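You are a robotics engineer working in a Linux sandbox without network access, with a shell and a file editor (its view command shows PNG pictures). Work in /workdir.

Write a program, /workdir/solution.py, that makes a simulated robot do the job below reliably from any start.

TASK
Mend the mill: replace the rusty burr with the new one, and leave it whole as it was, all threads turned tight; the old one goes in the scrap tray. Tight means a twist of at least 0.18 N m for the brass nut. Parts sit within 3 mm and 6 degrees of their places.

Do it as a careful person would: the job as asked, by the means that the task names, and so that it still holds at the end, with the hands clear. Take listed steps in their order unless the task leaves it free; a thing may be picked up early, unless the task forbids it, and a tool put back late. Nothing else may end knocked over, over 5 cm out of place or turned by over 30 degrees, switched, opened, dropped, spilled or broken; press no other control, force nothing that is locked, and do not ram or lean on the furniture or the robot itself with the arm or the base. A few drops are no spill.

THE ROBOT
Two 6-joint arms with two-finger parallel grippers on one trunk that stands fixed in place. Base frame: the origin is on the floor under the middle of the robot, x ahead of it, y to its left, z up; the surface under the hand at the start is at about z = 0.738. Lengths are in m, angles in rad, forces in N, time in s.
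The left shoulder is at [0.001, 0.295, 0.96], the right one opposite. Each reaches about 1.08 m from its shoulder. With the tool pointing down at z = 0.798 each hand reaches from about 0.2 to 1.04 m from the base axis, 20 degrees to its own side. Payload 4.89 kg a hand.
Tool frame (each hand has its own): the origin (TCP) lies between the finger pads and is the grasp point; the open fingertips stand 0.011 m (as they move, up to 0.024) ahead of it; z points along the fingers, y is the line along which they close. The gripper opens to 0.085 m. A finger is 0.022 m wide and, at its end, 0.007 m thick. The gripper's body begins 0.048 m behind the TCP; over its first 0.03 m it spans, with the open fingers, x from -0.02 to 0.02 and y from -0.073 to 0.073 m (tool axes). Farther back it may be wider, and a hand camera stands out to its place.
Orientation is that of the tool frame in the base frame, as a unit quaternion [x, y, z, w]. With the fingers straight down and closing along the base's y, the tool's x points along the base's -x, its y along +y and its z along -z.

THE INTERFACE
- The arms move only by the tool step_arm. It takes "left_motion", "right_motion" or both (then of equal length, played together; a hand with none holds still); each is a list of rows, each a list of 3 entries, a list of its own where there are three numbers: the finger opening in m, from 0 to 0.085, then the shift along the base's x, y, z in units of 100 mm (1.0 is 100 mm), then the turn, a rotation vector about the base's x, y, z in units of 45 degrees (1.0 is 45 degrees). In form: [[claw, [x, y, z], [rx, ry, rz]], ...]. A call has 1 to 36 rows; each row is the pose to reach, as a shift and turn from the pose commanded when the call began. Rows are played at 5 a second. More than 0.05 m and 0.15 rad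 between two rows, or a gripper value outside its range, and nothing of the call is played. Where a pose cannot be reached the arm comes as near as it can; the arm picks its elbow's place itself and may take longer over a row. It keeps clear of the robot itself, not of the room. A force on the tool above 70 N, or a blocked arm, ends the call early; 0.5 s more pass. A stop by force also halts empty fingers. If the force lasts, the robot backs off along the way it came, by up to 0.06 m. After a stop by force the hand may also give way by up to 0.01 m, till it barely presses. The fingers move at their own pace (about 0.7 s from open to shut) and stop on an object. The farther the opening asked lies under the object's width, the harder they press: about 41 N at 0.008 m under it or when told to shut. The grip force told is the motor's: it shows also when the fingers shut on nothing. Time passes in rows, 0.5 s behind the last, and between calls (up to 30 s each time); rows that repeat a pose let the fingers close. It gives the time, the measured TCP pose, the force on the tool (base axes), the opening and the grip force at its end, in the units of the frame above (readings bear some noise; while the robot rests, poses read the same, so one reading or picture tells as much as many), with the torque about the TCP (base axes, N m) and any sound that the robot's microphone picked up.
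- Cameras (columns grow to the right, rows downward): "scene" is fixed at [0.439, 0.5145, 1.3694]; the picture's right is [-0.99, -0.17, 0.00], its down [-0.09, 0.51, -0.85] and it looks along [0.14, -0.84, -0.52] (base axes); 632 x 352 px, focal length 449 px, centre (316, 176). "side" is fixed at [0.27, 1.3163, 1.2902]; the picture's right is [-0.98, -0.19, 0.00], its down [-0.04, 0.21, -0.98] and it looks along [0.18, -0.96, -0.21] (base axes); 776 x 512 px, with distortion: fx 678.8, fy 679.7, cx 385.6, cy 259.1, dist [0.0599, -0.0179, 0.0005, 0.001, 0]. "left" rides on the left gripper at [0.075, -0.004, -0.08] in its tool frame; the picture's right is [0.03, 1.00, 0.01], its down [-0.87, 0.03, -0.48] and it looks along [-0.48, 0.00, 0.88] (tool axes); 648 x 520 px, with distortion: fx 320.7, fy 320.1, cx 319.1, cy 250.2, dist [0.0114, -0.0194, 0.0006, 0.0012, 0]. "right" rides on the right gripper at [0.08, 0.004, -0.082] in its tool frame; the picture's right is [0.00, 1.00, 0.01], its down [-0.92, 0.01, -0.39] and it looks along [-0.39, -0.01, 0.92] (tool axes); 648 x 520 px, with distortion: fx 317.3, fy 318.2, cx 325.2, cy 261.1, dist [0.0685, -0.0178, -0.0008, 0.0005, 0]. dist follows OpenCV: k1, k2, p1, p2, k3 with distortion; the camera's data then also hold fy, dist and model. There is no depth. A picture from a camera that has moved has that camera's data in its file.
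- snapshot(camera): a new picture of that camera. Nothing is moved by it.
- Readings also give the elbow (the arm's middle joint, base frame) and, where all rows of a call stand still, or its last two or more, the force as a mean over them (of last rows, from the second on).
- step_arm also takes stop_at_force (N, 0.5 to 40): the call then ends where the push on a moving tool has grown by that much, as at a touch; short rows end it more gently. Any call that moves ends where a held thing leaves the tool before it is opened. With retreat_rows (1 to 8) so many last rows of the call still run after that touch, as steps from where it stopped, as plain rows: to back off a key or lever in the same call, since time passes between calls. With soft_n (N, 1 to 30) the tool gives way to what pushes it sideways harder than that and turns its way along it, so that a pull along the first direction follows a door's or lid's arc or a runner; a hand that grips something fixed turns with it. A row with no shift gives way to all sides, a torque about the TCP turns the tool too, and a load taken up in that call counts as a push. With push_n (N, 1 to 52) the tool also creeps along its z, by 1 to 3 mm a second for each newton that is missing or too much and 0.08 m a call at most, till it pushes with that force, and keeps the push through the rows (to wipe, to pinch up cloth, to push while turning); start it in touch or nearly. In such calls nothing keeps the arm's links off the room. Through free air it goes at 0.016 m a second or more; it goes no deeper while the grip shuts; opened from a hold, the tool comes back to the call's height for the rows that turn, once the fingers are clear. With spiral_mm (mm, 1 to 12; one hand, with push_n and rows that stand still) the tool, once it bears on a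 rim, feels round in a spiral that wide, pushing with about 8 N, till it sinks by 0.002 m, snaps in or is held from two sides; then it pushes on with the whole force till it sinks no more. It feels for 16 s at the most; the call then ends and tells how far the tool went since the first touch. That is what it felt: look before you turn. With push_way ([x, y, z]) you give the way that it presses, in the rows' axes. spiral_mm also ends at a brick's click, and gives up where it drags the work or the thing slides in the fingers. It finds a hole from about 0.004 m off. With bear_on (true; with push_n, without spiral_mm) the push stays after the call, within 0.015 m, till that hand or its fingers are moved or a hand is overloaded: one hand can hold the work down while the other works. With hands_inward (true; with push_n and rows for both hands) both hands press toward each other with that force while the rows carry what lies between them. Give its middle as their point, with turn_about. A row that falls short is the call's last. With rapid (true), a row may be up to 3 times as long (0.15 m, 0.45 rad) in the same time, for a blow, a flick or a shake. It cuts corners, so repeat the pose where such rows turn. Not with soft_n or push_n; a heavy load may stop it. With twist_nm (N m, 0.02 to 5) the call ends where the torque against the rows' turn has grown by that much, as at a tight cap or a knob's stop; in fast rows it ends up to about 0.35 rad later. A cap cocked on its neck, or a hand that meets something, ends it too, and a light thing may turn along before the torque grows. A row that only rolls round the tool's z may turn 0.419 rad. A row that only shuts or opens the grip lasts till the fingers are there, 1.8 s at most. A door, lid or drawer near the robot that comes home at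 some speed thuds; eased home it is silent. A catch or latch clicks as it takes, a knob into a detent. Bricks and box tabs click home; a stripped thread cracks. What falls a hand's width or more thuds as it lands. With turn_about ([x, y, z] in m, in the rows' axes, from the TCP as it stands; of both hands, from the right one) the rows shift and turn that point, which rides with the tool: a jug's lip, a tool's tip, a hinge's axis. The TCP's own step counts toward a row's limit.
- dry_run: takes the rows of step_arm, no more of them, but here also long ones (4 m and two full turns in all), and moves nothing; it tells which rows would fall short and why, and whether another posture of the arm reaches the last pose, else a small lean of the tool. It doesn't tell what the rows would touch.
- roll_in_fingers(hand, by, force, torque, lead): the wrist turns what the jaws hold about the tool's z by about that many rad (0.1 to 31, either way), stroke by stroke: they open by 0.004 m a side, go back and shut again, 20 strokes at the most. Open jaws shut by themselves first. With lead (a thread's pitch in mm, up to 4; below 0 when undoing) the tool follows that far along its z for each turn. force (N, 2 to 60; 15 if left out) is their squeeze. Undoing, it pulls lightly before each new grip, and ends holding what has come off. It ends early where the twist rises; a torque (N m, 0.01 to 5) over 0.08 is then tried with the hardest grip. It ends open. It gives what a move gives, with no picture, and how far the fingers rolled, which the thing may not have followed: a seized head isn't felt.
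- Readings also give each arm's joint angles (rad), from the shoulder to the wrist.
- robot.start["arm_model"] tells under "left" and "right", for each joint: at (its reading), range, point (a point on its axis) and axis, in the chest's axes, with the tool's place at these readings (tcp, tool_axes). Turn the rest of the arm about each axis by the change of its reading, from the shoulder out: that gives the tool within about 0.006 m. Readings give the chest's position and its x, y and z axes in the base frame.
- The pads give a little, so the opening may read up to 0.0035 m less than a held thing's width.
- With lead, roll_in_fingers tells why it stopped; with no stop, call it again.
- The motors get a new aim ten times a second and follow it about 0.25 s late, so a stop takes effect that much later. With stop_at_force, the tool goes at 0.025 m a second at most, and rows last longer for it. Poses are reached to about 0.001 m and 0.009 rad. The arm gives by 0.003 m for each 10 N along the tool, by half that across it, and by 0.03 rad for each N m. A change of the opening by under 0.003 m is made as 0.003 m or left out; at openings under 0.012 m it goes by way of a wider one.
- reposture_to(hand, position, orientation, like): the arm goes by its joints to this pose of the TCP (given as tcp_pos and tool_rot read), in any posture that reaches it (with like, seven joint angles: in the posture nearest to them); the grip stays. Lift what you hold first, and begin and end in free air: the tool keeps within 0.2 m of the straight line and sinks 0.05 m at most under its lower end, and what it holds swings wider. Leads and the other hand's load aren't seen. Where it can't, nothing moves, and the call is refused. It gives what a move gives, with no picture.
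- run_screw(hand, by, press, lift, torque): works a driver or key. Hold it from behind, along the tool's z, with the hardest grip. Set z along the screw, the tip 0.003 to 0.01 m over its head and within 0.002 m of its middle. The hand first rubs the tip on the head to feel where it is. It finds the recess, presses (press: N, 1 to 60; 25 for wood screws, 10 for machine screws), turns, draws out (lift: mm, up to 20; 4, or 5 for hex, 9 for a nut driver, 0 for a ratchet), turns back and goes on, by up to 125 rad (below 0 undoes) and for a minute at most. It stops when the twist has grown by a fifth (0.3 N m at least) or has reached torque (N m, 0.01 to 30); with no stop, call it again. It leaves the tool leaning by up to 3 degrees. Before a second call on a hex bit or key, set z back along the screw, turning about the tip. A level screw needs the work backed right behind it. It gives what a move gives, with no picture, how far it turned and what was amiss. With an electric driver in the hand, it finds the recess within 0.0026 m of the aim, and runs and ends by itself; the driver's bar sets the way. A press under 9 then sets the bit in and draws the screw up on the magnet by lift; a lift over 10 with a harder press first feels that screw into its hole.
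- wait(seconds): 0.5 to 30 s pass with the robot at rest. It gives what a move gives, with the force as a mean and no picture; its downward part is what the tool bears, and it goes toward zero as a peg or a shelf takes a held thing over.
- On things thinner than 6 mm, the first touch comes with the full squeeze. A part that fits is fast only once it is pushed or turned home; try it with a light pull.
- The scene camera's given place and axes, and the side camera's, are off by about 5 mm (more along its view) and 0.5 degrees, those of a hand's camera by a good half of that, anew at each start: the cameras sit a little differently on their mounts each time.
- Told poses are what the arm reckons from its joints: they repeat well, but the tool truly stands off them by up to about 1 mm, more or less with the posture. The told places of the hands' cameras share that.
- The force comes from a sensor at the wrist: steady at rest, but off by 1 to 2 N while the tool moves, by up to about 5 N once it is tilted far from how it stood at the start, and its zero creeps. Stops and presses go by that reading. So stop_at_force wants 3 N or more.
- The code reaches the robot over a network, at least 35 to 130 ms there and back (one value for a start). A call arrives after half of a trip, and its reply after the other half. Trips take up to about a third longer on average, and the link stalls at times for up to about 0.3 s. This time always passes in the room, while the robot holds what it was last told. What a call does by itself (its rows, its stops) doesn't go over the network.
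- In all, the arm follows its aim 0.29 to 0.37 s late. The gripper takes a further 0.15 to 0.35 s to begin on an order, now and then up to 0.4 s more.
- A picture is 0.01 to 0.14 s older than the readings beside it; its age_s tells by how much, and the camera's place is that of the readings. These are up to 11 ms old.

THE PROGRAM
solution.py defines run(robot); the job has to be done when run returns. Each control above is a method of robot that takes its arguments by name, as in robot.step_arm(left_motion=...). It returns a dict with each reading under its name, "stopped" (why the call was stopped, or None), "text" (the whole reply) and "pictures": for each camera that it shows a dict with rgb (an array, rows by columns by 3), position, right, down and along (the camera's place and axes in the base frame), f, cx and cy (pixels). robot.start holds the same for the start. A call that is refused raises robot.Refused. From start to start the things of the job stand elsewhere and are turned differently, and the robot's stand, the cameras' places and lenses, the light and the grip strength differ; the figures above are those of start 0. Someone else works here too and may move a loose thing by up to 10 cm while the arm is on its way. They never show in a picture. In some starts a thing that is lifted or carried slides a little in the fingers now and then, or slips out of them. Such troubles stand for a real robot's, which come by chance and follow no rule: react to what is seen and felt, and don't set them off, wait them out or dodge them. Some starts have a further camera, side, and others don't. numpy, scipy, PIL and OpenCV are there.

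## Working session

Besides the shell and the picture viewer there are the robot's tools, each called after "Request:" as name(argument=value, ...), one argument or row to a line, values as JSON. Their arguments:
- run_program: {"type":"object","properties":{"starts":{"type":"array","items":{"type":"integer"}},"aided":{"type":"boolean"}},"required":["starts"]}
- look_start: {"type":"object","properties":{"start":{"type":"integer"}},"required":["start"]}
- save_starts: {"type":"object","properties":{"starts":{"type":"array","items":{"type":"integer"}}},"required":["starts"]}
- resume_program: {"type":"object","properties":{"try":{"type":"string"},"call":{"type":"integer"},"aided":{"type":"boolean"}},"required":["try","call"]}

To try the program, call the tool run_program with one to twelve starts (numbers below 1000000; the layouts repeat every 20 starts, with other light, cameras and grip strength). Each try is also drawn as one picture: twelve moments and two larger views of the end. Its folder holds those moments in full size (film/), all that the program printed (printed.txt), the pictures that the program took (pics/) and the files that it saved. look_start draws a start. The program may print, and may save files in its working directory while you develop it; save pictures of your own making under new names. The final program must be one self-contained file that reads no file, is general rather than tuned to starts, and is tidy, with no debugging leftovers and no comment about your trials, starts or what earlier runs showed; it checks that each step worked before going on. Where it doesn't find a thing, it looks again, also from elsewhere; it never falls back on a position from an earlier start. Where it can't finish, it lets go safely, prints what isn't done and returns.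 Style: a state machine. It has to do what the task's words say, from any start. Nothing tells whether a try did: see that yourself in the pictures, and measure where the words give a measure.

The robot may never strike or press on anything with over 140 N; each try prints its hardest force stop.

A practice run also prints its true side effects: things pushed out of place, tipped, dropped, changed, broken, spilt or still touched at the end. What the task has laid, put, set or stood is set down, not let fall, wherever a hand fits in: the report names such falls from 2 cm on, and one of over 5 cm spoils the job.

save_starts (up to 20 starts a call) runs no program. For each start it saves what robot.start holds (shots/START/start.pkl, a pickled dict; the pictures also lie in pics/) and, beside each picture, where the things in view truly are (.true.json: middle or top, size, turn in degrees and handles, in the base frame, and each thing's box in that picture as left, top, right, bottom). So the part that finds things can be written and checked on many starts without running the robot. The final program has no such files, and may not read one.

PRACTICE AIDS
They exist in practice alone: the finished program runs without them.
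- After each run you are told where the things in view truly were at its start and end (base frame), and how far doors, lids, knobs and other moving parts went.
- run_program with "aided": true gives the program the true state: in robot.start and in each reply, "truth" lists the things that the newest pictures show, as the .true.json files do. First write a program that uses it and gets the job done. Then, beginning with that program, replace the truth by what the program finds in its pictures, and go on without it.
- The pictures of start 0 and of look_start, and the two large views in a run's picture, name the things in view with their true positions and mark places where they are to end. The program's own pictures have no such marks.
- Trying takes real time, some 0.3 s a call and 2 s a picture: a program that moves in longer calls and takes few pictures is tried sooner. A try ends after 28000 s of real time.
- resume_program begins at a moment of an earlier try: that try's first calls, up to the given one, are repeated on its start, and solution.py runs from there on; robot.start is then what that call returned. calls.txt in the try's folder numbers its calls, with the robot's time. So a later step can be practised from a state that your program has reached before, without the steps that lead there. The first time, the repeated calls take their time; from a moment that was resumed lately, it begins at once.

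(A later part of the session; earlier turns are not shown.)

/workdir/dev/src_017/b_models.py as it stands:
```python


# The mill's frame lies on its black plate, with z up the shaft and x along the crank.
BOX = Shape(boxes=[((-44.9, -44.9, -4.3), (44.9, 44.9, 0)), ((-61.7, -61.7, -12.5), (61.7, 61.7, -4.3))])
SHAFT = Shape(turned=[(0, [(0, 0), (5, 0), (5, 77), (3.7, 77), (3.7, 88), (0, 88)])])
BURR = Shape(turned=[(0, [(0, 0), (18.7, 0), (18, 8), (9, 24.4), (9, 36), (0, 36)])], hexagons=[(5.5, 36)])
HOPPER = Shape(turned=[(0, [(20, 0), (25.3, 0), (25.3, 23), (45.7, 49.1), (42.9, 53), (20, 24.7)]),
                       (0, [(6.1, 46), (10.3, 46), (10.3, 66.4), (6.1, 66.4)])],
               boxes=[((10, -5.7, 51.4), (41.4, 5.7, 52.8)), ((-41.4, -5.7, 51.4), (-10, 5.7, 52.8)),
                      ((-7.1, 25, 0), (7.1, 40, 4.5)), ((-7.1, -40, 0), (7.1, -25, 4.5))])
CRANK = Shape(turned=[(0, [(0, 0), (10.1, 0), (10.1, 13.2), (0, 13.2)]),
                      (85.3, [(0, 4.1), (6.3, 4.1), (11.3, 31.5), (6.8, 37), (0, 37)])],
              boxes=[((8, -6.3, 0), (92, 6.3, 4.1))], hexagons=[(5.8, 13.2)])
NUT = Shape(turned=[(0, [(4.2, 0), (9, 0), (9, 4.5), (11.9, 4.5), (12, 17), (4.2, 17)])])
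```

```bash
cd /workdir && cat src/a_geometry.py src/b_models.py src/e_parts.py
```

```text
import itertools
from collections import Counter, namedtuple
from dataclasses import dataclass, replace
from functools import cached_property

import cv2
import numpy as np
from scipy import ndimage
from scipy.optimize import least_squares
from scipy.spatial.transform import Rotation as Rot

MM = 0.001
UP = np.array([0.0, 0.0, 1.0])


def wrap(angle, period=2 * np.pi):
    return (angle + period / 2) % period - period / 2


def at(point, z):
    return np.array([point[0], point[1], z], float)


def heading(angle):
    return np.stack([np.cos(angle), np.sin(angle), np.zeros_like(angle)], -1)


def bearing(vector):
    return np.arctan2(vector[1], vector[0])


def apart(a, b):
    """Distance as seen from above."""
    return np.linalg.norm((np.asarray(a) - b)[..., :2], axis=-1)


def spin(angle):
    return Rot.from_rotvec(angle * UP)


# ---------------------------------------------------------------- shapes


class Shape:
    """A solid, in mm, of turned profiles (x of the axis, [(r, z), ...]) and boxes (low, high).

    Hexagons (corner radius, z) are the mouths of bores.
    """

    SPACING = 1.5

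    def __init__(self, turned=(), boxes=(), hexagons=()):
        self.turned = [(np.array([x, 0.0, 0.0]), np.array(profile, float)) for x, profile in turned]
        self.boxes = np.array(boxes, float)
        self.sections = [self.section(profile) for _, profile in self.turned]
        self.creases = [self.circle(centre + z * UP, r) for centre, profile in self.turned for r, z in profile if r]
        for box in self.boxes:
            corners = np.array(list(itertools.product(*box.T)))
            self.creases += [self.line(a, b) for a, b in itertools.combinations(corners, 2) if (a != b).sum() == 1]
        for r, z in hexagons:
            corners = r * heading(np.arange(7) * np.pi / 3) + z * UP
            self.creases += [self.line(0.85 * a + 0.15 * b, 0.15 * a + 0.85 * b, 8) for a, b in zip(corners, corners[1:])]

    @staticmethod
    def section(profile):
        """The inside of a profile as a table of quarter millimetres."""
        table = np.zeros((400, 400), np.uint8)
        cv2.fillPoly(table, [np.round(profile * 4 + (0, 4)).astype(np.int32)], 1)
        return cv2.erode(table, np.ones((3, 3), np.uint8)) > 0

    def circle(self, centre, r):
        angles = np.linspace(0, 2 * np.pi, int(np.clip(2 * np.pi * r / self.SPACING, 32, 120)), endpoint=False)
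        return centre + r * heading(angles), heading(angles + np.pi / 2)

    def line(self, a, b, count=None):
        length = np.linalg.norm(b - a)
        count = count or min(int(length / self.SPACING), 40)
        share = (np.arange(count)[:, None] + 0.5) / max(count, 1)
        return a + share * (b - a), np.tile((b - a) / length, (count, 1))

    def edges(self, eye):
        """Points and tangents of the creases, and of the turned faces' limbs as seen from the eye."""
        curves = list(self.creases)
        for centre, profile in self.turned:
            for (r0, z0), (r1, z1) in zip(profile, profile[1:]):
                if z1 > z0:
                    graze = (r0 + (r1 - r0) * (eye[2] - z0) / (z1 - z0)) / (apart(eye, centre) + 1e-6)
                    for side in (-1, 1) if abs(graze) < 1 else ():
                        out = heading(bearing(eye - centre) + side * np.arccos(graze))
                        curves.append(self.line(centre + r0 * out + z0 * UP, centre + r1 * out + z1 * UP))
        return [np.concatenate(column) for column in zip(*curves)]

    def contains(self, points):
        inside = np.zeros(points.shape[:-1], bool)
        near = ((points > self.bounds[0]) & (points < self.bounds[1])).all(-1)
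        points, hit = points[near], inside[near]
        for (centre, _), table in zip(self.turned, self.sections):
            cell = np.clip(np.round([points[:, 2] * 4 + 4, apart(points, centre) * 4]), 0, 399).astype(int)
            hit |= table[cell[0], cell[1]]
        for low, high in self.boxes:
            hit |= ((points > low + 0.2) & (points < high - 0.2)).all(-1)
        inside[near] = hit
        return inside

    @cached_property
    def hull(self):
        return np.concatenate([points for points, _ in self.creases])

    @cached_property
    def bounds(self):
        return np.array([self.hull.min(0), self.hull.max(0)])


@dataclass(frozen=True, eq=False)
class Body:
    """A shape at a pose; unit is the length in m of one of its millimetres."""

    shape: Shape
    pos: np.ndarray
    rot: Rot
    unit: float = MM

    def world(self, points):
        return self.pos + self.unit * np.asarray(points) @ self.rot.as_matrix().T

    def local(self, points):
        return (points - self.pos) @ self.rot.as_matrix() / self.unit

    def moved(self, shift=(0, 0, 0), turn=(0, 0, 0)):
        return replace(self, pos=self.pos + shift, rot=Rot.from_rotvec(turn) * self.rot)

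    @property
    def yaw(self):
        return bearing(self.rot.apply([1, 0, 0]))

    @property
    def axis(self):
        return self.rot.apply(UP)

    @property
    def tilt(self):
        return np.arccos(np.clip(self.axis[2], -1, 1))

    @property
    def on_side(self):
        return abs(self.axis[2]) < 0.7

    @cached_property
    def middle(self):
        return self.world(self.shape.bounds.mean(0))

    @cached_property
    def hull(self):
        return self.world(self.shape.hull)

    @property
    def bottom(self):
        return self.hull[:, 2].min()

    def blocks(self, origins, directions, distances):
        """Which rays run through the body at one of the distances."""
        radius = np.linalg.norm(np.ptp(self.shape.bounds, axis=0)) * self.unit / 2
        hit = np.linalg.norm(np.cross(self.middle - origins, directions), axis=-1) < radius
        if hit.any():
            way = origins[hit, None] + directions[hit, None] * distances[:, None]
            hit[hit] = self.shape.contains(self.local(way)).any(1)
        return hit


# The mill's frame lies on its black plate, with z up the shaft and x along the crank.
# Its fittings are the shaft, the two pins, the drawer's knob, the case, the base and the brackets.
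BOX = Shape(boxes=[((-44.9, -44.9, -4.3), (44.9, 44.9, 0)), ((-61.7, -61.7, -12.5), (61.7, 61.7, -4.3))])
FITTINGS = Shape(turned=[(0, [(0, 0), (5, 0), (5, 77), (3.7, 77), (3.7, 88), (0, 88)])],
                 boxes=[((-2, -35, 0), (2, -31, 10)), ((-2, 31, 0), (2, 35, 10)), ((-6, -72, -50), (6, -55, -38)),
                        ((-55, -55, -66), (55, 55, -12.5)), ((-61.7, -61.7, -74), (61.7, 61.7, -66)),
                        ((-85, -39, -74), (85, -21, -71)), ((-85, 21, -74), (85, 39, -71))])
BURR = Shape(turned=[(0, [(0, 0), (18.7, 0), (18, 8), (9, 24.4), (9, 36), (0, 36)])], hexagons=[(5.5, 0), (5.5, 36)])
HOPPER = Shape(turned=[(0, [(20, 0), (25.3, 0), (25.3, 23), (45.7, 49.1), (42.9, 53), (20, 24.7)]),
                       (0, [(6.1, 46), (10.3, 46), (10.3, 66.4), (6.1, 66.4)])],
               boxes=[((10, -5.7, 51.4), (41.4, 5.7, 52.8)), ((-41.4, -5.7, 51.4), (-10, 5.7, 52.8)),
                      ((-7.1, 25, 0), (7.1, 40, 4.5)), ((-7.1, -40, 0), (7.1, -25, 4.5))])
CRANK = Shape(turned=[(0, [(0, 0), (10.1, 0), (10.1, 13.2), (0, 13.2)]),
                      (85.3, [(0, 4.1), (6.3, 4.1), (11.3, 31.5), (6.8, 37), (0, 37)])],
              boxes=[((8, -6.3, 0), (92, 6.3, 4.1))], hexagons=[(5.8, 13.2)])
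NUT = Shape(turned=[(0, [(4.2, 0), (7.5, 0), (7.5, 3.7), (11.9, 4.6), (12, 17), (4.2, 17)])])


def tray_walls(length, width):
    x, y = length / MM / 2, width / MM / 2
    return Shape(boxes=[((-x, -y, -4), (x, 4 - y, 26)), ((-x, y - 4, -4), (x, y, 26)),
                        ((-x, -y, -4), (4 - x, y, 26)), ((x - 4, -y, -4), (x, y, 26))])


def finger_boxes(opening):
    """The gripper's fingers and their links, in the tool frame."""
    gap = opening / MM / 2
    halves = [((-11, gap, -14), (11, gap + 8, 24)), ((-13, gap + 3, -45), (13, gap + 20, 14)),
              ((-19, 5, -70), (19, gap + 35, -22))]
    return halves + [((x0, -y1, z0), (x1, -y0, z1)) for (x0, y0, z0), (x1, y1, z1) in halves]


PALM_CAMERA_WRIST = [((-42, -45, -180), (42, 45, -60)), ((40, -30, -120), (105, 30, -60)), ((-60, -130, -310), (60, 130, -180))]


# ---------------------------------------------------------------- parts

# A way of lying: the turns to try for it, and the patch by which it is spotted (tone, place on the part, radius).
Lie = namedtuple("Lie", "rots tone mark radius")


def lie(patch, count, period=360, **tilt):
    """tilt gives the turns in degrees, about one axis after the other, that tip the part over."""
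    tipped = Rot.from_euler("".join(tilt) or "z", [list(tilt.values()) or [0]], degrees=True)[0]
    return Lie([spin(turn) * tipped for turn in np.radians(wrap(np.arange(count) * period / count, period))], *patch)


@dataclass(frozen=True, eq=False)
class Part:
    """Lengths are in mm, and heights count from the part's foot."""

    name: str
    shape: Shape
    seat: float        # height of its foot over the mill's plate
    period: float      # it looks the same after a turn by this angle
    grip: float        # height of the fingertips when it is taken standing
    neck: float        # its width there
    grip_turns: tuple  # yaws of the tool against the part
    waist: float       # height of the fingers' middle when it is taken lying
    girth: float       # its width there
    lies: list         # standing comes first


ANY_TURN = tuple(np.arange(24) * np.pi / 12)
BORE, GLITTER, RUST = (dark, (0, 0, 36), 5), (steel, (0, 0, 14), 17), (brown, (0, 0, 14), 18)
FUNNEL, KNOB, KNURL = (brass, (0, 0, 42), 45), (brown, (85.3, 0, 25), 12), (brass, (0, 0, 11), 13)
NEW = Part("new burr", BURR, 0, np.pi / 3, 25.5, 18.7, ANY_TURN, 9, 37,
           [lie(BORE, 4, 60), lie(GLITTER, 36, y=107.5), lie(GLITTER, 1, y=180)])
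RUSTY = replace(NEW, name="rusty burr", lies=[Lie(rots, *RUST) for rots, *_ in NEW.lies])
BOWL = Part("hopper", HOPPER, 0, np.pi, 48, 20.7, (0, np.pi), 71, 20.7,
            [lie(FUNNEL, 36, 180), lie(FUNNEL, 72, y=67.5)])
HANDLE = Part("crank", CRANK, 66.6, 2 * np.pi, 5.8, 20.7, (np.pi / 2, -np.pi / 2), 18.5, 20.7,
              [lie(KNOB, 120), lie(KNOB, 120, x=80, y=2.3), lie(KNOB, 120, x=-80, y=2.3)])
CAP = Part("brass nut", NUT, 79.8, 0.01, 3.5, 24.6, ANY_TURN, 13, 24.6, [lie(KNURL, 1), lie(KNURL, 24, y=90), lie(KNURL, 1, y=180)])
WORN, MENDED = [RUSTY, BOWL, HANDLE, CAP], [NEW, BOWL, HANDLE, CAP]
```

```bash
cd /workdir && cat src/c_view.py src/d_find.py src/f_hand.py
```

```text
# ---------------------------------------------------------------- pictures

Outline = namedtuple("Outline", "points pixels normals")
Match = namedtuple("Match", "view points pixels normals weights")


class View:
    """A picture with its camera. mount is the camera's correction (shift, turn) in its own axes."""

    def __init__(self, picture, mount=(0.0,) * 6, screens=()):
        self.picture, self.mount, self.screens = picture, mount, list(screens)
        self.axes = np.array([picture["right"], picture["down"], picture["along"]])
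        rgb = np.asarray(picture["rgb"], np.float32)
        light = rgb.min(-1)
        low, high = np.percentile(light, [65, 92])
        self.colour = cv2.GaussianBlur(rgb / np.median(rgb[(light >= low) & (light <= high)], 0), (0, 0), 0.7)

    @property
    def eye(self):
        return self.picture["position"] + np.array(self.mount[:3]) @ self.axes

    def project(self, points):
        camera = self.picture
        seen = (points - self.eye) @ self.axes.T @ Rot.from_rotvec(self.mount[3:]).as_matrix()
        x, y = np.moveaxis(seen[..., :2] / np.maximum(seen[..., 2:], MM), -1, 0).clip(-2, 2)
        k1, k2, p1, p2, k3 = camera.get("dist", (0,) * 5)
        r = np.minimum(x * x + y * y, 2.5)
        radial = 1 + r * (k1 + r * (k2 + r * k3))
        u = x * radial + 2 * p1 * x * y + p2 * (r + 2 * x * x)
        v = y * radial + 2 * p2 * x * y + p1 * (r + 2 * y * y)
        return np.stack([u * camera["f"] + camera["cx"], v * camera.get("fy", camera["f"]) + camera["cy"]], -1)

    def framed(self, pixels):
        return ((pixels > 3) & (pixels < np.array(self.colour.shape[1::-1]) - 4)).all(-1)

    def unscreened(self, points, bodies):
        """Which points have a free line of sight past the bodies and the fingers."""
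        sight = self.eye - points
        sight /= np.linalg.norm(sight, axis=-1, keepdims=True)
        hits = [body.blocks(points, sight, np.r_[0.8:60:1.2, 60:260:4] * MM) for body in bodies]
        hits += [body.blocks(self.eye - 0.15 * sight, sight, np.arange(0, 0.1, 0.005)) for body in self.screens]
        return ~np.any(hits, 0)

    def shows(self, point, bodies):
        return self.framed(self.project(point)) and self.unscreened(point[None], bodies)[0]

    def outline(self, body, others=(), most=10000):
        """The edges of a body that this picture should show."""
        edges = body.shape.edges(body.local(self.eye))
        points, tangents = (column[::len(column) // most + 1] for column in edges)
        pixels = self.project(body.world(points))
        along = self.project(body.world(points + 0.1 * tangents)) - pixels
        normals = along[:, ::-1] * (1, -1) / (np.linalg.norm(along, axis=1, keepdims=True) + 1e-9)
        shown = self.framed(pixels) & self.unscreened(body.world(points), [body, *others])
        return Outline(points[shown], pixels[shown], normals[shown])

    @cached_property
    def grain(self):
        """Edge directions as doubled angles, of length 1 at clear edges and 0 in plain areas."""
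        du, dv = (cv2.Sobel(self.colour, -1, *order, scale=1 / 8) for order in ((1, 0), (0, 1)))
        doubled = np.stack([(du * du - dv * dv).mean(-1), (2 * du * dv).mean(-1)], -1)
        energy = (du * du + dv * dv).mean(-1)
        return doubled / (0.6 * energy + 0.4 * cv2.dilate(energy, np.ones((5, 5))) + 0.015 ** 2)[..., None]

    def agreement(self, pixels, normals):
        """How well the picture's edges run as an outline's do, from -1 to 1, for each row of pixels."""
        doubled = np.stack([normals[:, 0] ** 2 - normals[:, 1] ** 2, 2 * normals.prod(1)], -1)
        return (sample(self.grain, pixels) * doubled).sum(-1).mean(-1)

    def match(self, body, others=(), reach=2.0):
        """Pair each point of the outline with the picture's edge next to it."""
        points, pixels, normals = self.outline(body, others)
        offsets = np.arange(-2 * reach - 1, 2 * reach + 1.1, 0.25)
        profile = sample(self.colour, pixels[:, None] + offsets[:, None] * normals[:, None], cv2.INTER_CUBIC)
        slope = np.linalg.norm(profile[:, 4:] - profile[:, :-4], axis=-1)
        peaks = (slope[:, 1:-1] > slope[:, :-2]) & (slope[:, 1:-1] >= slope[:, 2:])
        slope, offsets = slope[:, 1:-1] * peaks, offsets[3:-3]
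        best = (slope * np.exp(-0.5 * (offsets / reach) ** 2)).argmax(1)
        strength = slope[np.arange(len(best)), best]
        return Match(self, points, pixels + offsets[best, None] * normals, normals, strength / np.hypot(strength, 0.12))


def sample(image, pixels, how=cv2.INTER_LINEAR):
    if not pixels.size:
        return np.zeros(pixels.shape[:-1] + image.shape[2:])
    return cv2.remap(image, pixels.astype(np.float32), None, how)


def misfit(match, body):
    """Weighted distances in pixels between a body's edges and the edges paired with them."""
    gaps = match.view.project(body.world(match.points)) - match.pixels
    return (gaps * match.normals).sum(1) * match.weights


def solve(residuals, start):
    return least_squares(residuals, start, loss="cauchy", f_scale=0.4, x_scale="jac", max_nfev=25).x


def score(views, body, others=()):
    """The mean agreement of the pictures with a body, with an allowance for the ragged outline of one on its side."""
    outlines = [(view, view.outline(body, others)) for view in views]
    total = sum(view.agreement(seen.pixels[None], seen.normals)[0] * len(seen.points)
                for view, seen in outlines if len(seen.points))
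    return total * (1.5 if body.on_side else 1) / max(sum(len(seen.points) for _, seen in outlines), 40)


def sideways(radius, step=0.6 * MM):
    line = np.arange(-round(radius / step), round(radius / step) + 1) * step
    return np.array([(x, y, 0) for x in line for y in line])


def search(views, guesses, shifts, others=()):
    """Try each guess at each shift and return the body that agrees best with the pictures."""
    best, best_total = guesses[0], -1
    for body in guesses:
        totals, count = np.zeros(len(shifts)), 0
        for view in views:
            points, _, normals = view.outline(body, others, 300)
            if len(points):
                totals += view.agreement(view.project(body.world(points) + shifts[:, None]), normals) * len(points)
                count += len(points)
        totals /= max(count, 40)
        if totals.max() > best_total:
            best, best_total = body.moved(shifts[totals.argmax()]), totals.max()
    return best


SLIDE, SLIDE_AND_SPIN, UPRIGHT, ANY_WAY = np.eye(6)[:2], np.eye(6)[[0, 1, 5]], np.eye(6)[[0, 1, 2, 5]], np.eye(6)


def refine(views, body, freedoms=SLIDE_AND_SPIN, others=(), reaches=(2.5, 1.5, 1.0)):
    """Fit a body to the pictures' edges. Each freedom is a row of (shift, turn) along which it may move."""
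    for reach in reaches:
        matches = [view.match(body, others, reach) for view in views]

        def residuals(amounts):
            moved = body.moved(*np.split(amounts @ freedoms, 2))
            return np.concatenate([misfit(match, moved) for match in matches] + [amounts])

        body = body.moved(*np.split(solve(residuals, np.zeros(len(freedoms))) @ freedoms, 2))
    return body


def adjust(views, build, guess, spread):
    """Fit the numbers from which build makes its bodies together with the mount that the views share."""
    mount, bodies = views[0].mount, build(guess)

    def matches(view, bodies, reach):
        return [(i, view.match(body, bodies[:i] + bodies[i + 1:], reach)) for i, body in enumerate(bodies)]

    def residuals(numbers):
        mount[:] = numbers[-6:]
        bodies = build(numbers[:-6])
        return np.concatenate([misfit(match, bodies[i]) for i, match in pairs] + [0.1 * (numbers - prior) / spreads] * 25)

    pairs = []
    for view in views:
        shift = search([view], bodies[:1], sideways(0.02, MM), bodies[1:]).pos - bodies[0].pos
        pairs += matches(view, [body.moved(shift) for body in bodies], 2.5)
    prior, spreads = np.r_[guess, np.zeros(6)], np.r_[spread, [3 * MM] * 3, [0.005] * 3]
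    numbers = solve(residuals, np.r_[guess, mount])
    for reach in (2.0, 1.4, 1.0):
        mount[:] = numbers[-6:]
        pairs = [pair for view in views for pair in matches(view, build(numbers[:-6]), reach)]
        numbers = solve(residuals, numbers)
    mount[:] = numbers[-6:]
    return numbers[:-6]


# ---------------------------------------------------------------- colours and maps


def ramp(value, low, high):
    return np.clip((value - low) / (high - low), 0, 1)


def brass(r, g, b):
    return ramp((g - b) / (r + 0.08), 0.15, 0.27) * (r > g)


def brown(r, g, b):
    return ramp((r - g) / (r + 0.08), 0.08, 0.2) * (1 - ramp((g - b) / (r + 0.08), 0.22, 0.34))


def blue(r, g, b):
    return ramp((b - r) / (b + 0.08), 0.12, 0.22) * (b > g)


def dark(r, g, b):
    return ramp(-np.log(np.maximum(r, b) + 0.05), -0.2, 1.3)


def steel(r, g, b):
    """Colourless and glittering."""
    light = (r + g + b) / 3
    colourless = ndimage.minimum_filter(np.ptp([r, g, b], axis=0) < 0.25 * light + 0.03, 3)
    return ramp(ndimage.grey_closing(light, 5) - ndimage.grey_opening(light, 5), 0.03, 0.12) * colourless


def bare(r, g, b):
    """The table top: light, colourless and smooth."""
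    light = (r + g + b) / 3
    smooth = ndimage.gaussian_gradient_magnitude(light, 1.2) < 0.018
    return smooth & (light > 0.45) & (np.ptp([r, g, b], axis=0) < 0.2 * light)


class Grid:
    """Square cells over a patch of the table."""

    def __init__(self, centre, half, cell):
        line = np.arange(-half, half, cell)
        self.cell = cell
        self.points = at(centre, 0) + np.stack(np.broadcast_arrays(line[:, None], line, 0), -1)

    def paint(self, view, tone, z):
        """A picture's tone laid out on the level plane at z, and the cells that the picture covers."""
        pixels = view.project(self.points + z * UP)
        return sample(tone(*cv2.split(view.colour)).astype(np.float32), pixels), view.framed(pixels)

    def room(self, free):
        """Each cell's distance from the nearest one that is not free."""
        return ndimage.distance_transform_edt(np.pad(free, 1))[1:-1, 1:-1] * self.cell

    def cells(self, points):
        return np.round((points - self.points[0, 0]) / self.cell).astype(np.int32).clip(0, len(self.points) - 1)

    def read(self, layer, points):
        cells = self.cells(points)
        return layer[cells[..., 0], cells[..., 1]]

    def under(self, points):
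        """The cells under a cloud of points."""
        outline = cv2.convexHull(self.cells(points)[:, 1::-1].copy())
        return cv2.fillConvexPoly(np.zeros(self.points.shape[:2], np.uint8), outline, 1) > 0


def spots(views, tone, z, radius, centre, half):
    """How clearly and where at height z the pictures show round patches of a tone, the clearest first."""
    grid = Grid(centre, half, max(radius / 5, 1.6 * MM))
    size = radius / grid.cell
    ring = np.round(1.6 * size * heading(np.arange(12) * np.pi / 6)[:, :2]).astype(int)
    total, covering = 0, 1
    for view in views:
        layer, covered = grid.paint(view, tone, z)
        layer = cv2.GaussianBlur(layer, (0, 0), 0.25 * size)
        around = np.sort([np.roll(layer, step, (0, 1)) for step in ring], 0)[-3]
        total += np.sqrt((cv2.GaussianBlur(layer, (0, 0), 0.35 * size) - around - 0.03).clip(0, 1)) * covered
        covering += covered
    clear = cv2.GaussianBlur(total / covering, (0, 0), 0.3 * size)
    peaks = (clear == ndimage.maximum_filter(clear, int(3 * size))) & (clear > 0.02)
    return sorted(zip(clear[peaks], grid.points[peaks] + z * UP), key=lambda spot: -spot[0])


# ---------------------------------------------------------------- hands


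class Trouble(Exception):
    """A step did not go as it should."""


TIP = 0.024  # from the TCP to the ends of nearly shut fingers
DOWN = Rot.from_quat([0, 1, 0, 0])


def attitude(yaw, pitch=0.0):
    """At yaw 0 the camera is on the robot's side; pitch leans the wrist away from the camera."""
    return Rot.from_euler("ZY", [yaw, pitch]) * DOWN


class Hand:
    """One arm, moved by poses in the base frame."""

    SPAN, SIDE_STEP, WRIST_STEP, TOOL_LENGTH = 0.805, 0.133, 0.1, 0.242
    SWING = 2.6  # how far the wrist is rolled to either side of its middle

    def __init__(self, robot, side):
        self.robot, self.side = robot, side
        self.outward = 1 if side == "left" else -1
        self.base = np.add(robot.start["chest position"], robot.start["arm_model"][side]["point"][0])
        self.home = self.base + (0.27, 0.1 * self.outward, 0.07)
        self.mount = np.zeros(6)
        self.yaw = self.pitch = 0.0
        self.held_width = None
        self.read(robot.start)
        self.take_as_commanded()
        self.claw = min(self.width, 0.085)

    def read(self, reply):
        self.pos = np.array(reply[self.side + "_tcp_pos"])
        self.rot = Rot.from_quat(reply[self.side + "_tool_rot"])
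        self.twist = reply[self.side + "_wrist_torque"][2]
        self.width = reply[self.side + "_gripper_width"]

    def take_as_commanded(self):
        self.aim, self.aim_rot = self.pos, self.rot
        self.yaw += wrap(bearing(self.rot.apply([0, 1, 0])) - np.pi / 2 - self.yaw)

    def look(self):
        picture = self.robot.snapshot(camera=self.side)["pictures"][self.side]
        return View(picture, self.mount, [Body(Shape(boxes=finger_boxes(self.width)), self.pos, self.rot)])

    def reaches(self, points):
        """Whether the hand gets to these points, pointing down and clear of the other hand at its home."""
        distance = apart(points, self.base)
        out = np.sqrt(np.maximum(distance ** 2 - self.SIDE_STEP ** 2, 0)) - self.WRIST_STEP
        span = np.hypot(out, points[..., 2] + self.TOOL_LENGTH - self.base[2])
        return (distance > 0.27) & (span < self.SPAN) & (apart(points, self.home * (1, -1, 1)) > 0.24)

    def within_reach(self, point):
        """The point, or the first one on the way from there to the hand's home that it can reach."""
        way = np.linspace(point, at(self.home, point[2]), 100)
        return way[self.reaches(way).argmax()]

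    def middle_yaw(self, point):
        """The tool's yaw over a point with the wrist in the middle of its range."""
        return bearing(point - self.base) + self.outward * np.arcsin(self.SIDE_STEP / max(apart(point, self.base), 0.2))

    def forearm_end(self, wrist):
        yaw = self.middle_yaw(wrist)
        return wrist - self.WRIST_STEP * heading(yaw) + self.outward * self.SIDE_STEP * heading(yaw + np.pi / 2)

    def wound(self, yaw, point, period=2 * np.pi):
        middle = self.middle_yaw(point)
        return middle + wrap(yaw - middle, period)

    def eased(self, yaw, point):
        """The nearest yaw that keeps the wrist well off its stops."""
        middle = self.middle_yaw(point)
        return np.clip(yaw, middle - self.SWING, middle + self.SWING)

    def play(self, poses, **options):
        """One call of rows; true if it was ended by the force or twist that the options name."""
        rows = [[self.claw, ((pos - self.aim) * 10).tolist(), ((rot * self.aim_rot.inv()).as_rotvec() * 4 / np.pi).tolist()]
                for pos, rot in poses]
        reply = self.robot.step_arm(**{self.side + "_motion": rows}, **options)
        self.read(reply)
        self.aim, self.aim_rot = poses[-1]
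        stop, pushing = reply["stopped"] or "", "push_n" in options
        astray = np.linalg.norm(self.pos - self.aim) > 0.01 or (self.rot * self.aim_rot.inv()).magnitude() > 0.08
        if stop or astray or pushing:
            self.take_as_commanded()
        if self.held_width and ("left the tool" in stop or self.width < self.held_width - 6 * MM):
            self.held_width = None
            raise Trouble("it slipped out of the fingers")
        if (stop and not options) or (astray and not stop and not pushing):
            raise Trouble(stop or "the arm fell short")
        return bool(stop)

    def move(self, pos=None, yaw=None, pitch=None, claw=None, step=0.04, turn=0.13, hold=0, **options):
        """Go straight to a pose in rows of the given step and turn; true if stopped on the way."""
        self.claw = self.claw if claw is None else claw
        start = np.r_[self.aim, self.yaw, self.pitch]
        end = np.r_[self.aim if pos is None else pos, self.yaw if yaw is None else yaw, self.pitch if pitch is None else pitch]
        shift, swing = np.linalg.norm((end - start)[:3]), np.linalg.norm((end - start)[3:])
        count = int(np.ceil(max(shift / step, swing / turn, 1)))
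        path = [*np.linspace(start, end, count + 1)[1:], *[end] * hold]
        per_call = int(min(36, 3 * count / (swing + 1e-6)))
        for first in range(0, len(path), per_call):
            stretch = path[first:first + per_call]
            if self.play([(pose[:3], attitude(*pose[3:])) for pose in stretch], **options):
                return True
            self.yaw, self.pitch = stretch[-1][3:]
        return False

    def fly(self, *pose, **how):
        """Move through free air, where the reading at the end shows what the arm takes as commanded."""
        self.move(*pose, hold=2, **how)
        self.aim = (self.aim + self.pos) / 2
        self.aim_rot = Rot.concatenate([self.aim_rot, self.rot]).mean()

    def travel(self, point, yaw, pitch=0.0, claw=None):
        """Rise to the point's height first, then go over to it."""
        if self.aim[2] < point[2] - 3 * MM:
            self.move(at(self.aim, point[2]), step=0.025)
        self.fly(point, yaw, pitch, claw=claw, step=0.025 if self.held_width else 0.04)

    def feel(self, point, force=6, step=0.002):
        """Move gently toward a point until something bears twice at the same place; true if it does."""
        last = None
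        while self.move(point, step=step, stop_at_force=force):
            if last is not None and np.linalg.norm(point - self.pos) > np.linalg.norm(point - last) - 0.7 * MM:
                return True
            last = self.pos
        return False

    def spiral(self):
        self.play([(self.aim, self.aim_rot)] * 3, push_n=6, spiral_mm=2)

    def grip(self, width, slack=2.5 * MM):
        self.move(claw=width - 12 * MM, hold=3)
        if abs(self.width - width) > slack:
            raise Trouble("the fingers did not close on it")
        self.held_width = self.width

    def release(self, by=16 * MM):
        self.held_width = None
        self.move(claw=min(self.width + by, 0.085), hold=2)
```

```bash
cd /workdir && sed -n 268,410p src/g_job.py
```

```text
        views, seen_bare = [], False
        for view in self.overviews():
            views.append(view)
            layer, covered = grid.paint(view, bare, self.table)
            patches, _ = ndimage.label(grid.room(grid.room((layer > 0.99) & covered) < 0.02) < 0.02)
            seen_bare |= (patches > 0) & (np.bincount(patches.ravel())[patches] * grid.cell ** 2 > 0.04)
            patches, _ = ndimage.label(seen_bare)
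            self.bare = seen_bare & (patches == np.bincount(patches[seen_bare], minlength=1).argmax())
            self.tray = self.see_tray(views, self.mill.pos) if len(views) >= 4 else None
            if self.tray:
                break
        else:
            raise Trouble("the scrap tray is not to be seen")
        self.top = self.bare | (apart(grid.points, self.mill.pos) < 0.115) | (apart(grid.points, self.tray.pos) < 0.11)
        self.top |= grid.room(grid.room(~self.top) < 0.05) > 0.05
        heights = np.minimum(1.6 * grid.room(~self.top), 0.28)
        foreign = ~self.top & (np.cumsum(self.top, 0) > 0)
        self.clutter = (grid.points + (self.table + heights[..., None]) * UP)[::4, ::4][foreign[::4, ::4]]
        self.part, standing = NEW, NEW.lies[0]
        fits = [self.match_lie(standing, views, spot) for _, spot in self.sightings(standing, views, at(self.mill.pos, self.table), 0.5)[:6]]
        agreement, burr = max(fits, key=lambda fit: fit[0], default=(0, None))
        if agreement < SEEN:
            return self.find_part
        self.where[NEW] = burr
        return self.choose

    # ------------------------------------------------------------ states: choosing and fetching

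    def choose(self):
        """Take the mill apart down to the rusty burr, scrap that, put strays right, and build the mill up again."""
        if self.due_off in self.stack:
            self.part = self.stack[-1]
            return self.unscrew if self.part is CAP else self.pick
        self.due_off = None
        loose = self.loose_parts()
        for self.part in loose:
            if self.part not in self.where:
                return self.find_part
        if not loose:
            self.part = CAP
            return self.inspect if self.tight else self.screw
        self.part = next((part for part in loose if self.on_mill(self.where[part].middle)), loose[0])
        return self.pick

    def use(self, hand):
        """Change hands; a camera is fitted to the mill before its first use."""
        if hand is not self.hand:
            self.hand.travel(self.hand.home, 0)
            self.hand = hand
        if not hand.mount.any():
            views = [self.look_from(self.mill.world([0, 0, 190]), hand.middle_yaw(self.mill.pos) + turn) for turn in (-1, 1)]
            adjust(views, lambda _: [self.mill] + [self.where[part] for part in self.stack], [], [])

    def hands_for(self, point):
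        return [hand for hand in (self.right, self.left) if hand.reaches(at(point, self.cruise(self.part) + 0.01))]

    def use_hand_for(self, point):
        if not self.hands_for(point):
            raise Trouble("it is out of reach")
        self.use(self.hands_for(point)[0])

    def proper_grips(self, body):
        """The grips by which a standing part goes onto the shaft, or a toppled one is stood up."""
        part = self.part
        if body.tilt < TOPPLED:
            return [Grip(self.grip_point(body), body.yaw + turn, 0, part.neck * body.unit) for turn in part.grip_turns]
        tips = body.world(part.waist * UP)
        tips[2] = max(tips[2] - 8 * MM, body.bottom + 5 * MM)
        yaws = [bearing(-body.axis)] if body.tilt < 2.9 else ANY_TURN
        return [Grip(tips - attitude(yaw, LEAN_IN).apply(TIP * UP), yaw, LEAN_IN, part.girth * body.unit) for yaw in yaws]

    def rough_grips(self, body):
        """Grips across the part's middle from any side, good enough to get it out of a tight place."""
        grips, around = [], body.hull - body.middle
        for yaw in ANY_TURN:
            between = around[abs(around @ heading(yaw)) < 11 * MM]
            across = between @ heading(yaw + np.pi / 2)
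            if len(between) and np.ptp(across) < 0.05:
                tips = body.middle + heading(yaw + np.pi / 2) * (across.min() + across.max()) / 2
                grips.append(Grip(tips + (between[:, 2].min() + 1.5 * MM + TIP) * UP, yaw, 0, np.ptp(across)))
        return grips

    def best_grip(self, body, grips, margin):
        """The grip with most room for the hand, if possible one that the wrist can bring onto the mill, and that room."""
        hand, best = self.hand, (-np.inf, None, -np.inf)
        for grip in grips:
            grip = grip._replace(yaw=hand.wound(grip.yaw, grip.tcp))
            here = abs(grip.yaw - hand.middle_yaw(grip.tcp))
            there = abs(self.fitting_yaw(grip.yaw - body.yaw, self.mill.pos) - hand.middle_yaw(self.mill.pos))
            room = self.clearance(grip.tcp, grip.yaw, grip.pitch, grip.width + margin)
            merit = min(room, 0.03) - 0.6 * MM * here - 0.01 * (there > hand.SWING)
            wrist = at(grip.tcp + hand.TOOL_LENGTH * grip.pitch * heading(grip.yaw), self.cruise())
            if here < 2.85 and hand.reaches(wrist) and merit > best[0]:
                best = merit, grip, room
        return best[1:]

    def grip_point(self, body):
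        return body.world(self.part.grip * UP) + TIP * UP

    def straddle(self, grip, margin):
        """Come down around the part, looking on the way whether it is still there."""
        hand, part = self.hand, self.part
        body, (tcp, yaw, pitch, width) = self.where[part], grip
        hand.travel(at(tcp, self.cruise()), yaw, pitch, claw=width + margin)
        for height, radius in ((0.05, 0.012), (0.025, 0.003)) if part not in self.stack else ():
            if hand.feel(tcp + height * UP, force=10, step=0.005):
                raise Trouble("the hand met something")
            seen = self.recognise(hand.look(), body, radius, np.linspace(-0.4, 0.4, 9))
            if not seen:
                raise Trouble("it is no longer where it was")
            tcp = seen.world(body.local(tcp))
            yaw += wrap(seen.yaw - body.yaw) if part.grip_turns != ANY_TURN or body.on_side else 0
            body = self.where[part] = seen
            hand.fly(at(tcp, hand.aim[2]), yaw)
        if hand.feel(tcp, force=10, step=0.004):
            if hand.pos[2] > tcp[2] + 2.5 * MM:
                raise Trouble("the fingers met something")
            hand.move(hand.pos + MM * UP)
        if part not in self.stack and not self.recognise(hand.look(), body, 0.002):
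            raise Trouble("it is not between the fingers")

    def pick(self):
        """Take the part for whatever comes next with it."""
        part, body = self.part, self.where[self.part]
        self.use_hand_for(body.pos)
        hand = self.hand
        grip, room = self.best_grip(body, self.proper_grips(body), 0.018)
        if room < MM and part not in self.stack:
            return self.pick_out
        self.straddle(grip, 0.018)
        hand.grip(grip.width)
        self.note_hold(self.where[part])
        if body.tilt > TOPPLED:
            return self.turn_up
        turned = self.fitting_yaw(hand.yaw - self.held().yaw, self.mill.pos) - hand.middle_yaw(self.mill.pos)
        fitting = self.is_next(part) and abs(turned) < hand.SWING
        if part in self.stack:
            self.draw_off()
        if hand is self.left:
            return self.park
        return self.scrap if part is RUSTY else self.fit if fitting else self.park

    def pick_out(self):
```

```bash
cd /workdir && cat dev/trace.py dev/notes.py dev/ex.py dev/rep.py dev/common.py; ls dev; ls runs | tail -14
```

```text
# ---- development trace
import pickle, time, functools
np.set_printoptions(suppress=True,linewidth=200,precision=4)
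def note(*a):
    with open('notes.txt','a') as f: print(*a,file=f)
LOG=[]; CUR={}
def B(b): return 'None' if b is None else '%s yaw %.1f tilt %.1f'%(b.pos.round(4),np.degrees(b.yaw),np.degrees(np.arccos(np.clip(b.axis[2],-1,1))))
def pk(b): return None if b is None else (b.pos,b.rot.as_quat(),b.unit)
def dump(J): return dict(mill=pk(J.mill),tray=J.tray and (pk(J.tray),np.ptp(J.tray.shape.bounds,axis=0)[:2]*MM),stack=[p.name for p in J.stack],where={p.name:pk(b) for p,b in J.where.items()},part=J.part and J.part.name,hold=pk(J.hold),scrapped=J.scrapped,tight=J.tight)
def _wrap(cls,name,after=None,before=None):
    f=getattr(cls,name)
    @functools.wraps(f)
    def g(self,*a,**k):
        if before: before(self,*a,**k)
        r=f(self,*a,**k)
        if after: after(self,r,*a,**k)
        return r
    setattr(cls,name,g)
def _look(h,v):
    J=CUR['job']; LOG.append(dict(side=h.side,pos=h.pos,rot=h.rot.as_quat(),w=h.width,mount=h.mount.copy(),state=CUR.get('state'),t=CUR['t'],truth=CUR.get('truth'),job=dump(J)))
    pickle.dump(LOG,open('log.pkl','wb')); note('    look',len(LOG)-1)
    if J.bare is not None: pickle.dump((J.bare,J.top,J.clutter),open('maps.pkl','wb'))
def _read(h,r,reply):
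    CUR['t']=reply['time_s']; CUR['F']=reply[h.side+'_force']
    if reply.get('heard'): note('    HEARD',reply['heard'],reply['time_s'])
    s=reply['stopped']
    if s and not any(w in s for w in ('as much as was asked','torque grew')): note('    STOP',reply['time_s'],h.pos,s[:110])
_wrap(Hand,'look',_look); _wrap(Hand,'read',_read)
_wrap(Hand,'feel',lambda h,r,p,**k: note('    feel',r,((h.pos-p)*1e3).round(1),CUR['F']))
_wrap(Hand,'spiral',lambda h,r: note('    SPIRAL',h.pos))
_wrap(Hand,'release',None,lambda h,*a: abs(h.twist)>0.1 and note('    twist',h.twist))
_score=score
def score(*a,**k):
    r=_score(*a,**k); CUR.setdefault('sc',[]).append(round(float(r),2)); return r
for n in ('recognise','on_shaft','examine'): _wrap(Job,n,lambda J,r,*a,n=n,**k: note('   ',n,B(r),CUR.pop('sc',None)),lambda J,*a,**k: CUR.pop('sc',None))
_wrap(Job,'see_tray',lambda J,r,*a: note('    tray',B(r)))
_wrap(Job,'check_hold',lambda J,r: note('    hold',r,CUR['h0'],'->',(J.hold.pos*1e3).round(1),B(J.held()),CUR.pop('sc',None)),lambda J: CUR.update(h0=(J.hold.pos*1e3).round(1)))
_wrap(Job,'best_grip',lambda J,r,b,g,m: r[0] and note('    grip',r[0].tcp,'yaw %.0f pitch %.2f w %.1f room %.1f'%(np.degrees(r[0].yaw),r[0].pitch,r[0].width*1e3,r[1]*1e3),'ROUGH'*(m<0.015)))
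_wrap(Hand,'grip',lambda h,r,*a,**k: CUR['state'][:4]=='pick' and note('    width',h.width))
_wrap(Job,'turning_place',lambda J,r: note('    turning at',r[0],'%.2f'%(r[1]-J.hand.middle_yaw(r[0])),'gap %.3f'%J.clearance(r[0]+0.03*UP,r[1],LEAN_OUT,0.06)))
def _state(n):
    def f(J):
        CUR.update(job=J,state=n); note('%.0f'%CUR['t'],n.upper(),J.part and J.part.name,'cpu %.0f'%time.process_time())
        if n=='map_table': note('    mill',B(J.mill),round(J.mill.unit*1e3,4),'table %.4f'%J.table,(J.right.mount*1e3).round(1),CUR.pop('sc',None))
    return f
for n in 'find_mill measure_mill map_table pick unscrew park scrap check_scrap fit check_fit screw inspect recover find_part turn_up pick_out give_up'.split():
    if hasattr(Job,n): _wrap(Job,n,None,_state(n))
import sys,re
# show notes around recoveries
L=open('runs/%s/notes.txt'%sys.argv[1]).read().split('\n'); a,b=int(sys.argv[2]),int(sys.argv[3]); t=0; out=''
for l in L:
    if l and l[0]!=' ': t=int(l.split()[0]); l='\n'+re.sub(r' cpu.*','',l)+':'
    l=re.sub(r' +',' ',l).replace('[ ','[').replace('look ','L').replace('recognise','rec')
    l=re.sub(r' feel False.*','',l); l=re.sub(r'0\.(\d\d\d)\d',r'.\1',l)
    if a<=t<=b: out+=l
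print(out)
import sys; sys.path.insert(0,'dev')
from util import *
use(); exec(open('dev/common.py').read())
# args: run:k[:half] ... crop around the current part with its believed pose
ims=[]
for a in sys.argv[1:]:
    run,k,*h=a.split(':'); J,L=restore(run.replace('_','_start'),int(k)); v=lv(L[int(k)]); b=J.where.get(J.part)
    t=(L[int(k)].get('truth') or {}).get({'crank':'iron crank'}.get(J.part.name,J.part.name))
    if h==['0'] or (b is None and not t): ims.append(label(cv2.resize(v.picture['rgb'],(300,241),interpolation=cv2.INTER_AREA),a)); continue
    ims.append(label(overlay(v,[b] if b else [],b.middle if b else t['centre'],float(h[0]) if h else 0.05,300,J.surroundings()),a))
tile(ims,min(5,len(ims)),'v/u1.png')
import sys,glob,re
mins={}
for d in sorted(glob.glob('runs/%s_*'%sys.argv[1])):
    out=[]; st=tw=mill=''
    for l in open(d+'/notes.txt'):
        if l[0]!=' ': st=' '.join(l.split()[1:-2])
        if re.search(r'STOP|SPIRAL|HEARD|GIVE|TURN_UP|PICK_OUT|examine|CHAOS|hold False|(recognise|shaft) None|tray None',l): out.append('   ['+st+'] '+l.strip()[:int(sys.argv[2]) if sys.argv[2:] else 110])
        m=re.match(r' +(recognise|on_shaft|examine|hold) (?!None).*(\[[-0-9., ]*\])$',l)
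        if m: v=eval(m[2]); mins.setdefault((st,m[1]),[]).append(max(v) if m[1]=="examine" else v[-1])
        m=re.match(r' +hold \w+ \[(.*?)\] -> \[(.*?)\]',l)
        if m and max(abs(float(a)-float(b)) for a,b in zip(m[1].split(),m[2].split()))>1.3: out.append('   ['+st+'] '+l.strip()[:110])
        if 'twist' in l: tw=l.split()[-1]
        if ' mill ' in l: mill=''
    print(d[5:],mill,tw); print('\n'.join(out[:14]),end='\n' if out else '')
print({k[0]+'/'+k[1][:3]:min(v) for k,v in mins.items()})
def mkview(l,mount=None):
    return View(load(l['file']),np.zeros(6) if mount is None else mount,[Body(Shape(boxes=finger_boxes(l["w"])),l['pos'],Rot.from_quat(l['rot']))])
SH={'hopper':HOPPER,'brass nut':NUT,'iron crank':CRANK,'new burr':BURR,'rusty burr':BURR}
def tbody(T,name,s):
    t=T[name]; p=at(t['centre'],t['foot_top_z'][0]); yaw=np.radians(t['yaw'])
    if name=='iron crank': p=p-heading(yaw)*0.0432*s
    return Body(SH[name],p,spin(yaw),MM*s)
def tscale(L): return L[0]['truth']['iron crank']['size'][0]/0.1072
PARTS={p.name:p for p in WORN+[NEW]}
def unpk(t,shape): return None if t is None else Body(shape,t[0],Rot.from_quat(t[1]),t[2])
def restore(run,k):
    L=runlog(run); l=L[k]
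    class R: start=start(0)
    J=Job(R); d=l['job']; J.mill=unpk(d['mill'],BOX); t=d['tray']; J.tray=None if t is None else unpk(t[0],tray_walls(*t[1])) if isinstance(t,tuple) else Body(tray_walls(0.11,0.15),t,spin(0)); J.stack=[PARTS[n] for n in d['stack']]; J.where={PARTS[n]:unpk(b,PARTS[n].shape) for n,b in d['where'].items()}
    J.part=PARTS.get(d['part']); J.hold=J.part and unpk(d['hold'],J.part.shape); J.scrapped=d['scrapped']
    J.hand=getattr(J,l['side']); h=J.hand; h.pos=l['pos']; h.rot=Rot.from_quat(l['rot']); h.width=l['w']; h.mount=l['mount']; h.take_as_commanded()
    J.grid=Grid(J.mill.pos,0.6,4*MM); 
    if run<'018': J.bare=np.load(f'runs/{run}/bare.npy'); J.top=J.grid.room(~J.bare)<0.03; J.clutter=np.zeros((1,3))
    else: J.bare,J.top,J.clutter=pickle.load(open(f'runs/{run}/maps.pkl','rb'))
    return J,L
def lv(l): return mkview(l,l['mount'])
base.py
chaos.py
collect.py
common.py
dry.py
e1.py
e10.py
e2.py
e3.py
e4.py
e5.py
e6.py
e7.py
e8.py
e9.py
ed.py
ex.py
hand0.py
lay.py
mk.sh
mont.py
notes.py
rep.py
src_017
summ.py
t1.py
t10.py
t11.py
t2.py
t3.py
t4.py
t5.py
t6.py
t7.py
t8.py
t9.py
trace.py
u1.py
u10.py
u11.py
u12.py
u2.py
u3.py
u4.py
u5.py
u6.py
u7.py
u8.py
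u9.py
util.py
019_start8
019_start9
020_start105
020_start108
020_start110
020_start112
020_start116
020_start117
020_start118
020_start119
020_start120
020_start121
020_start122
020_start123
```

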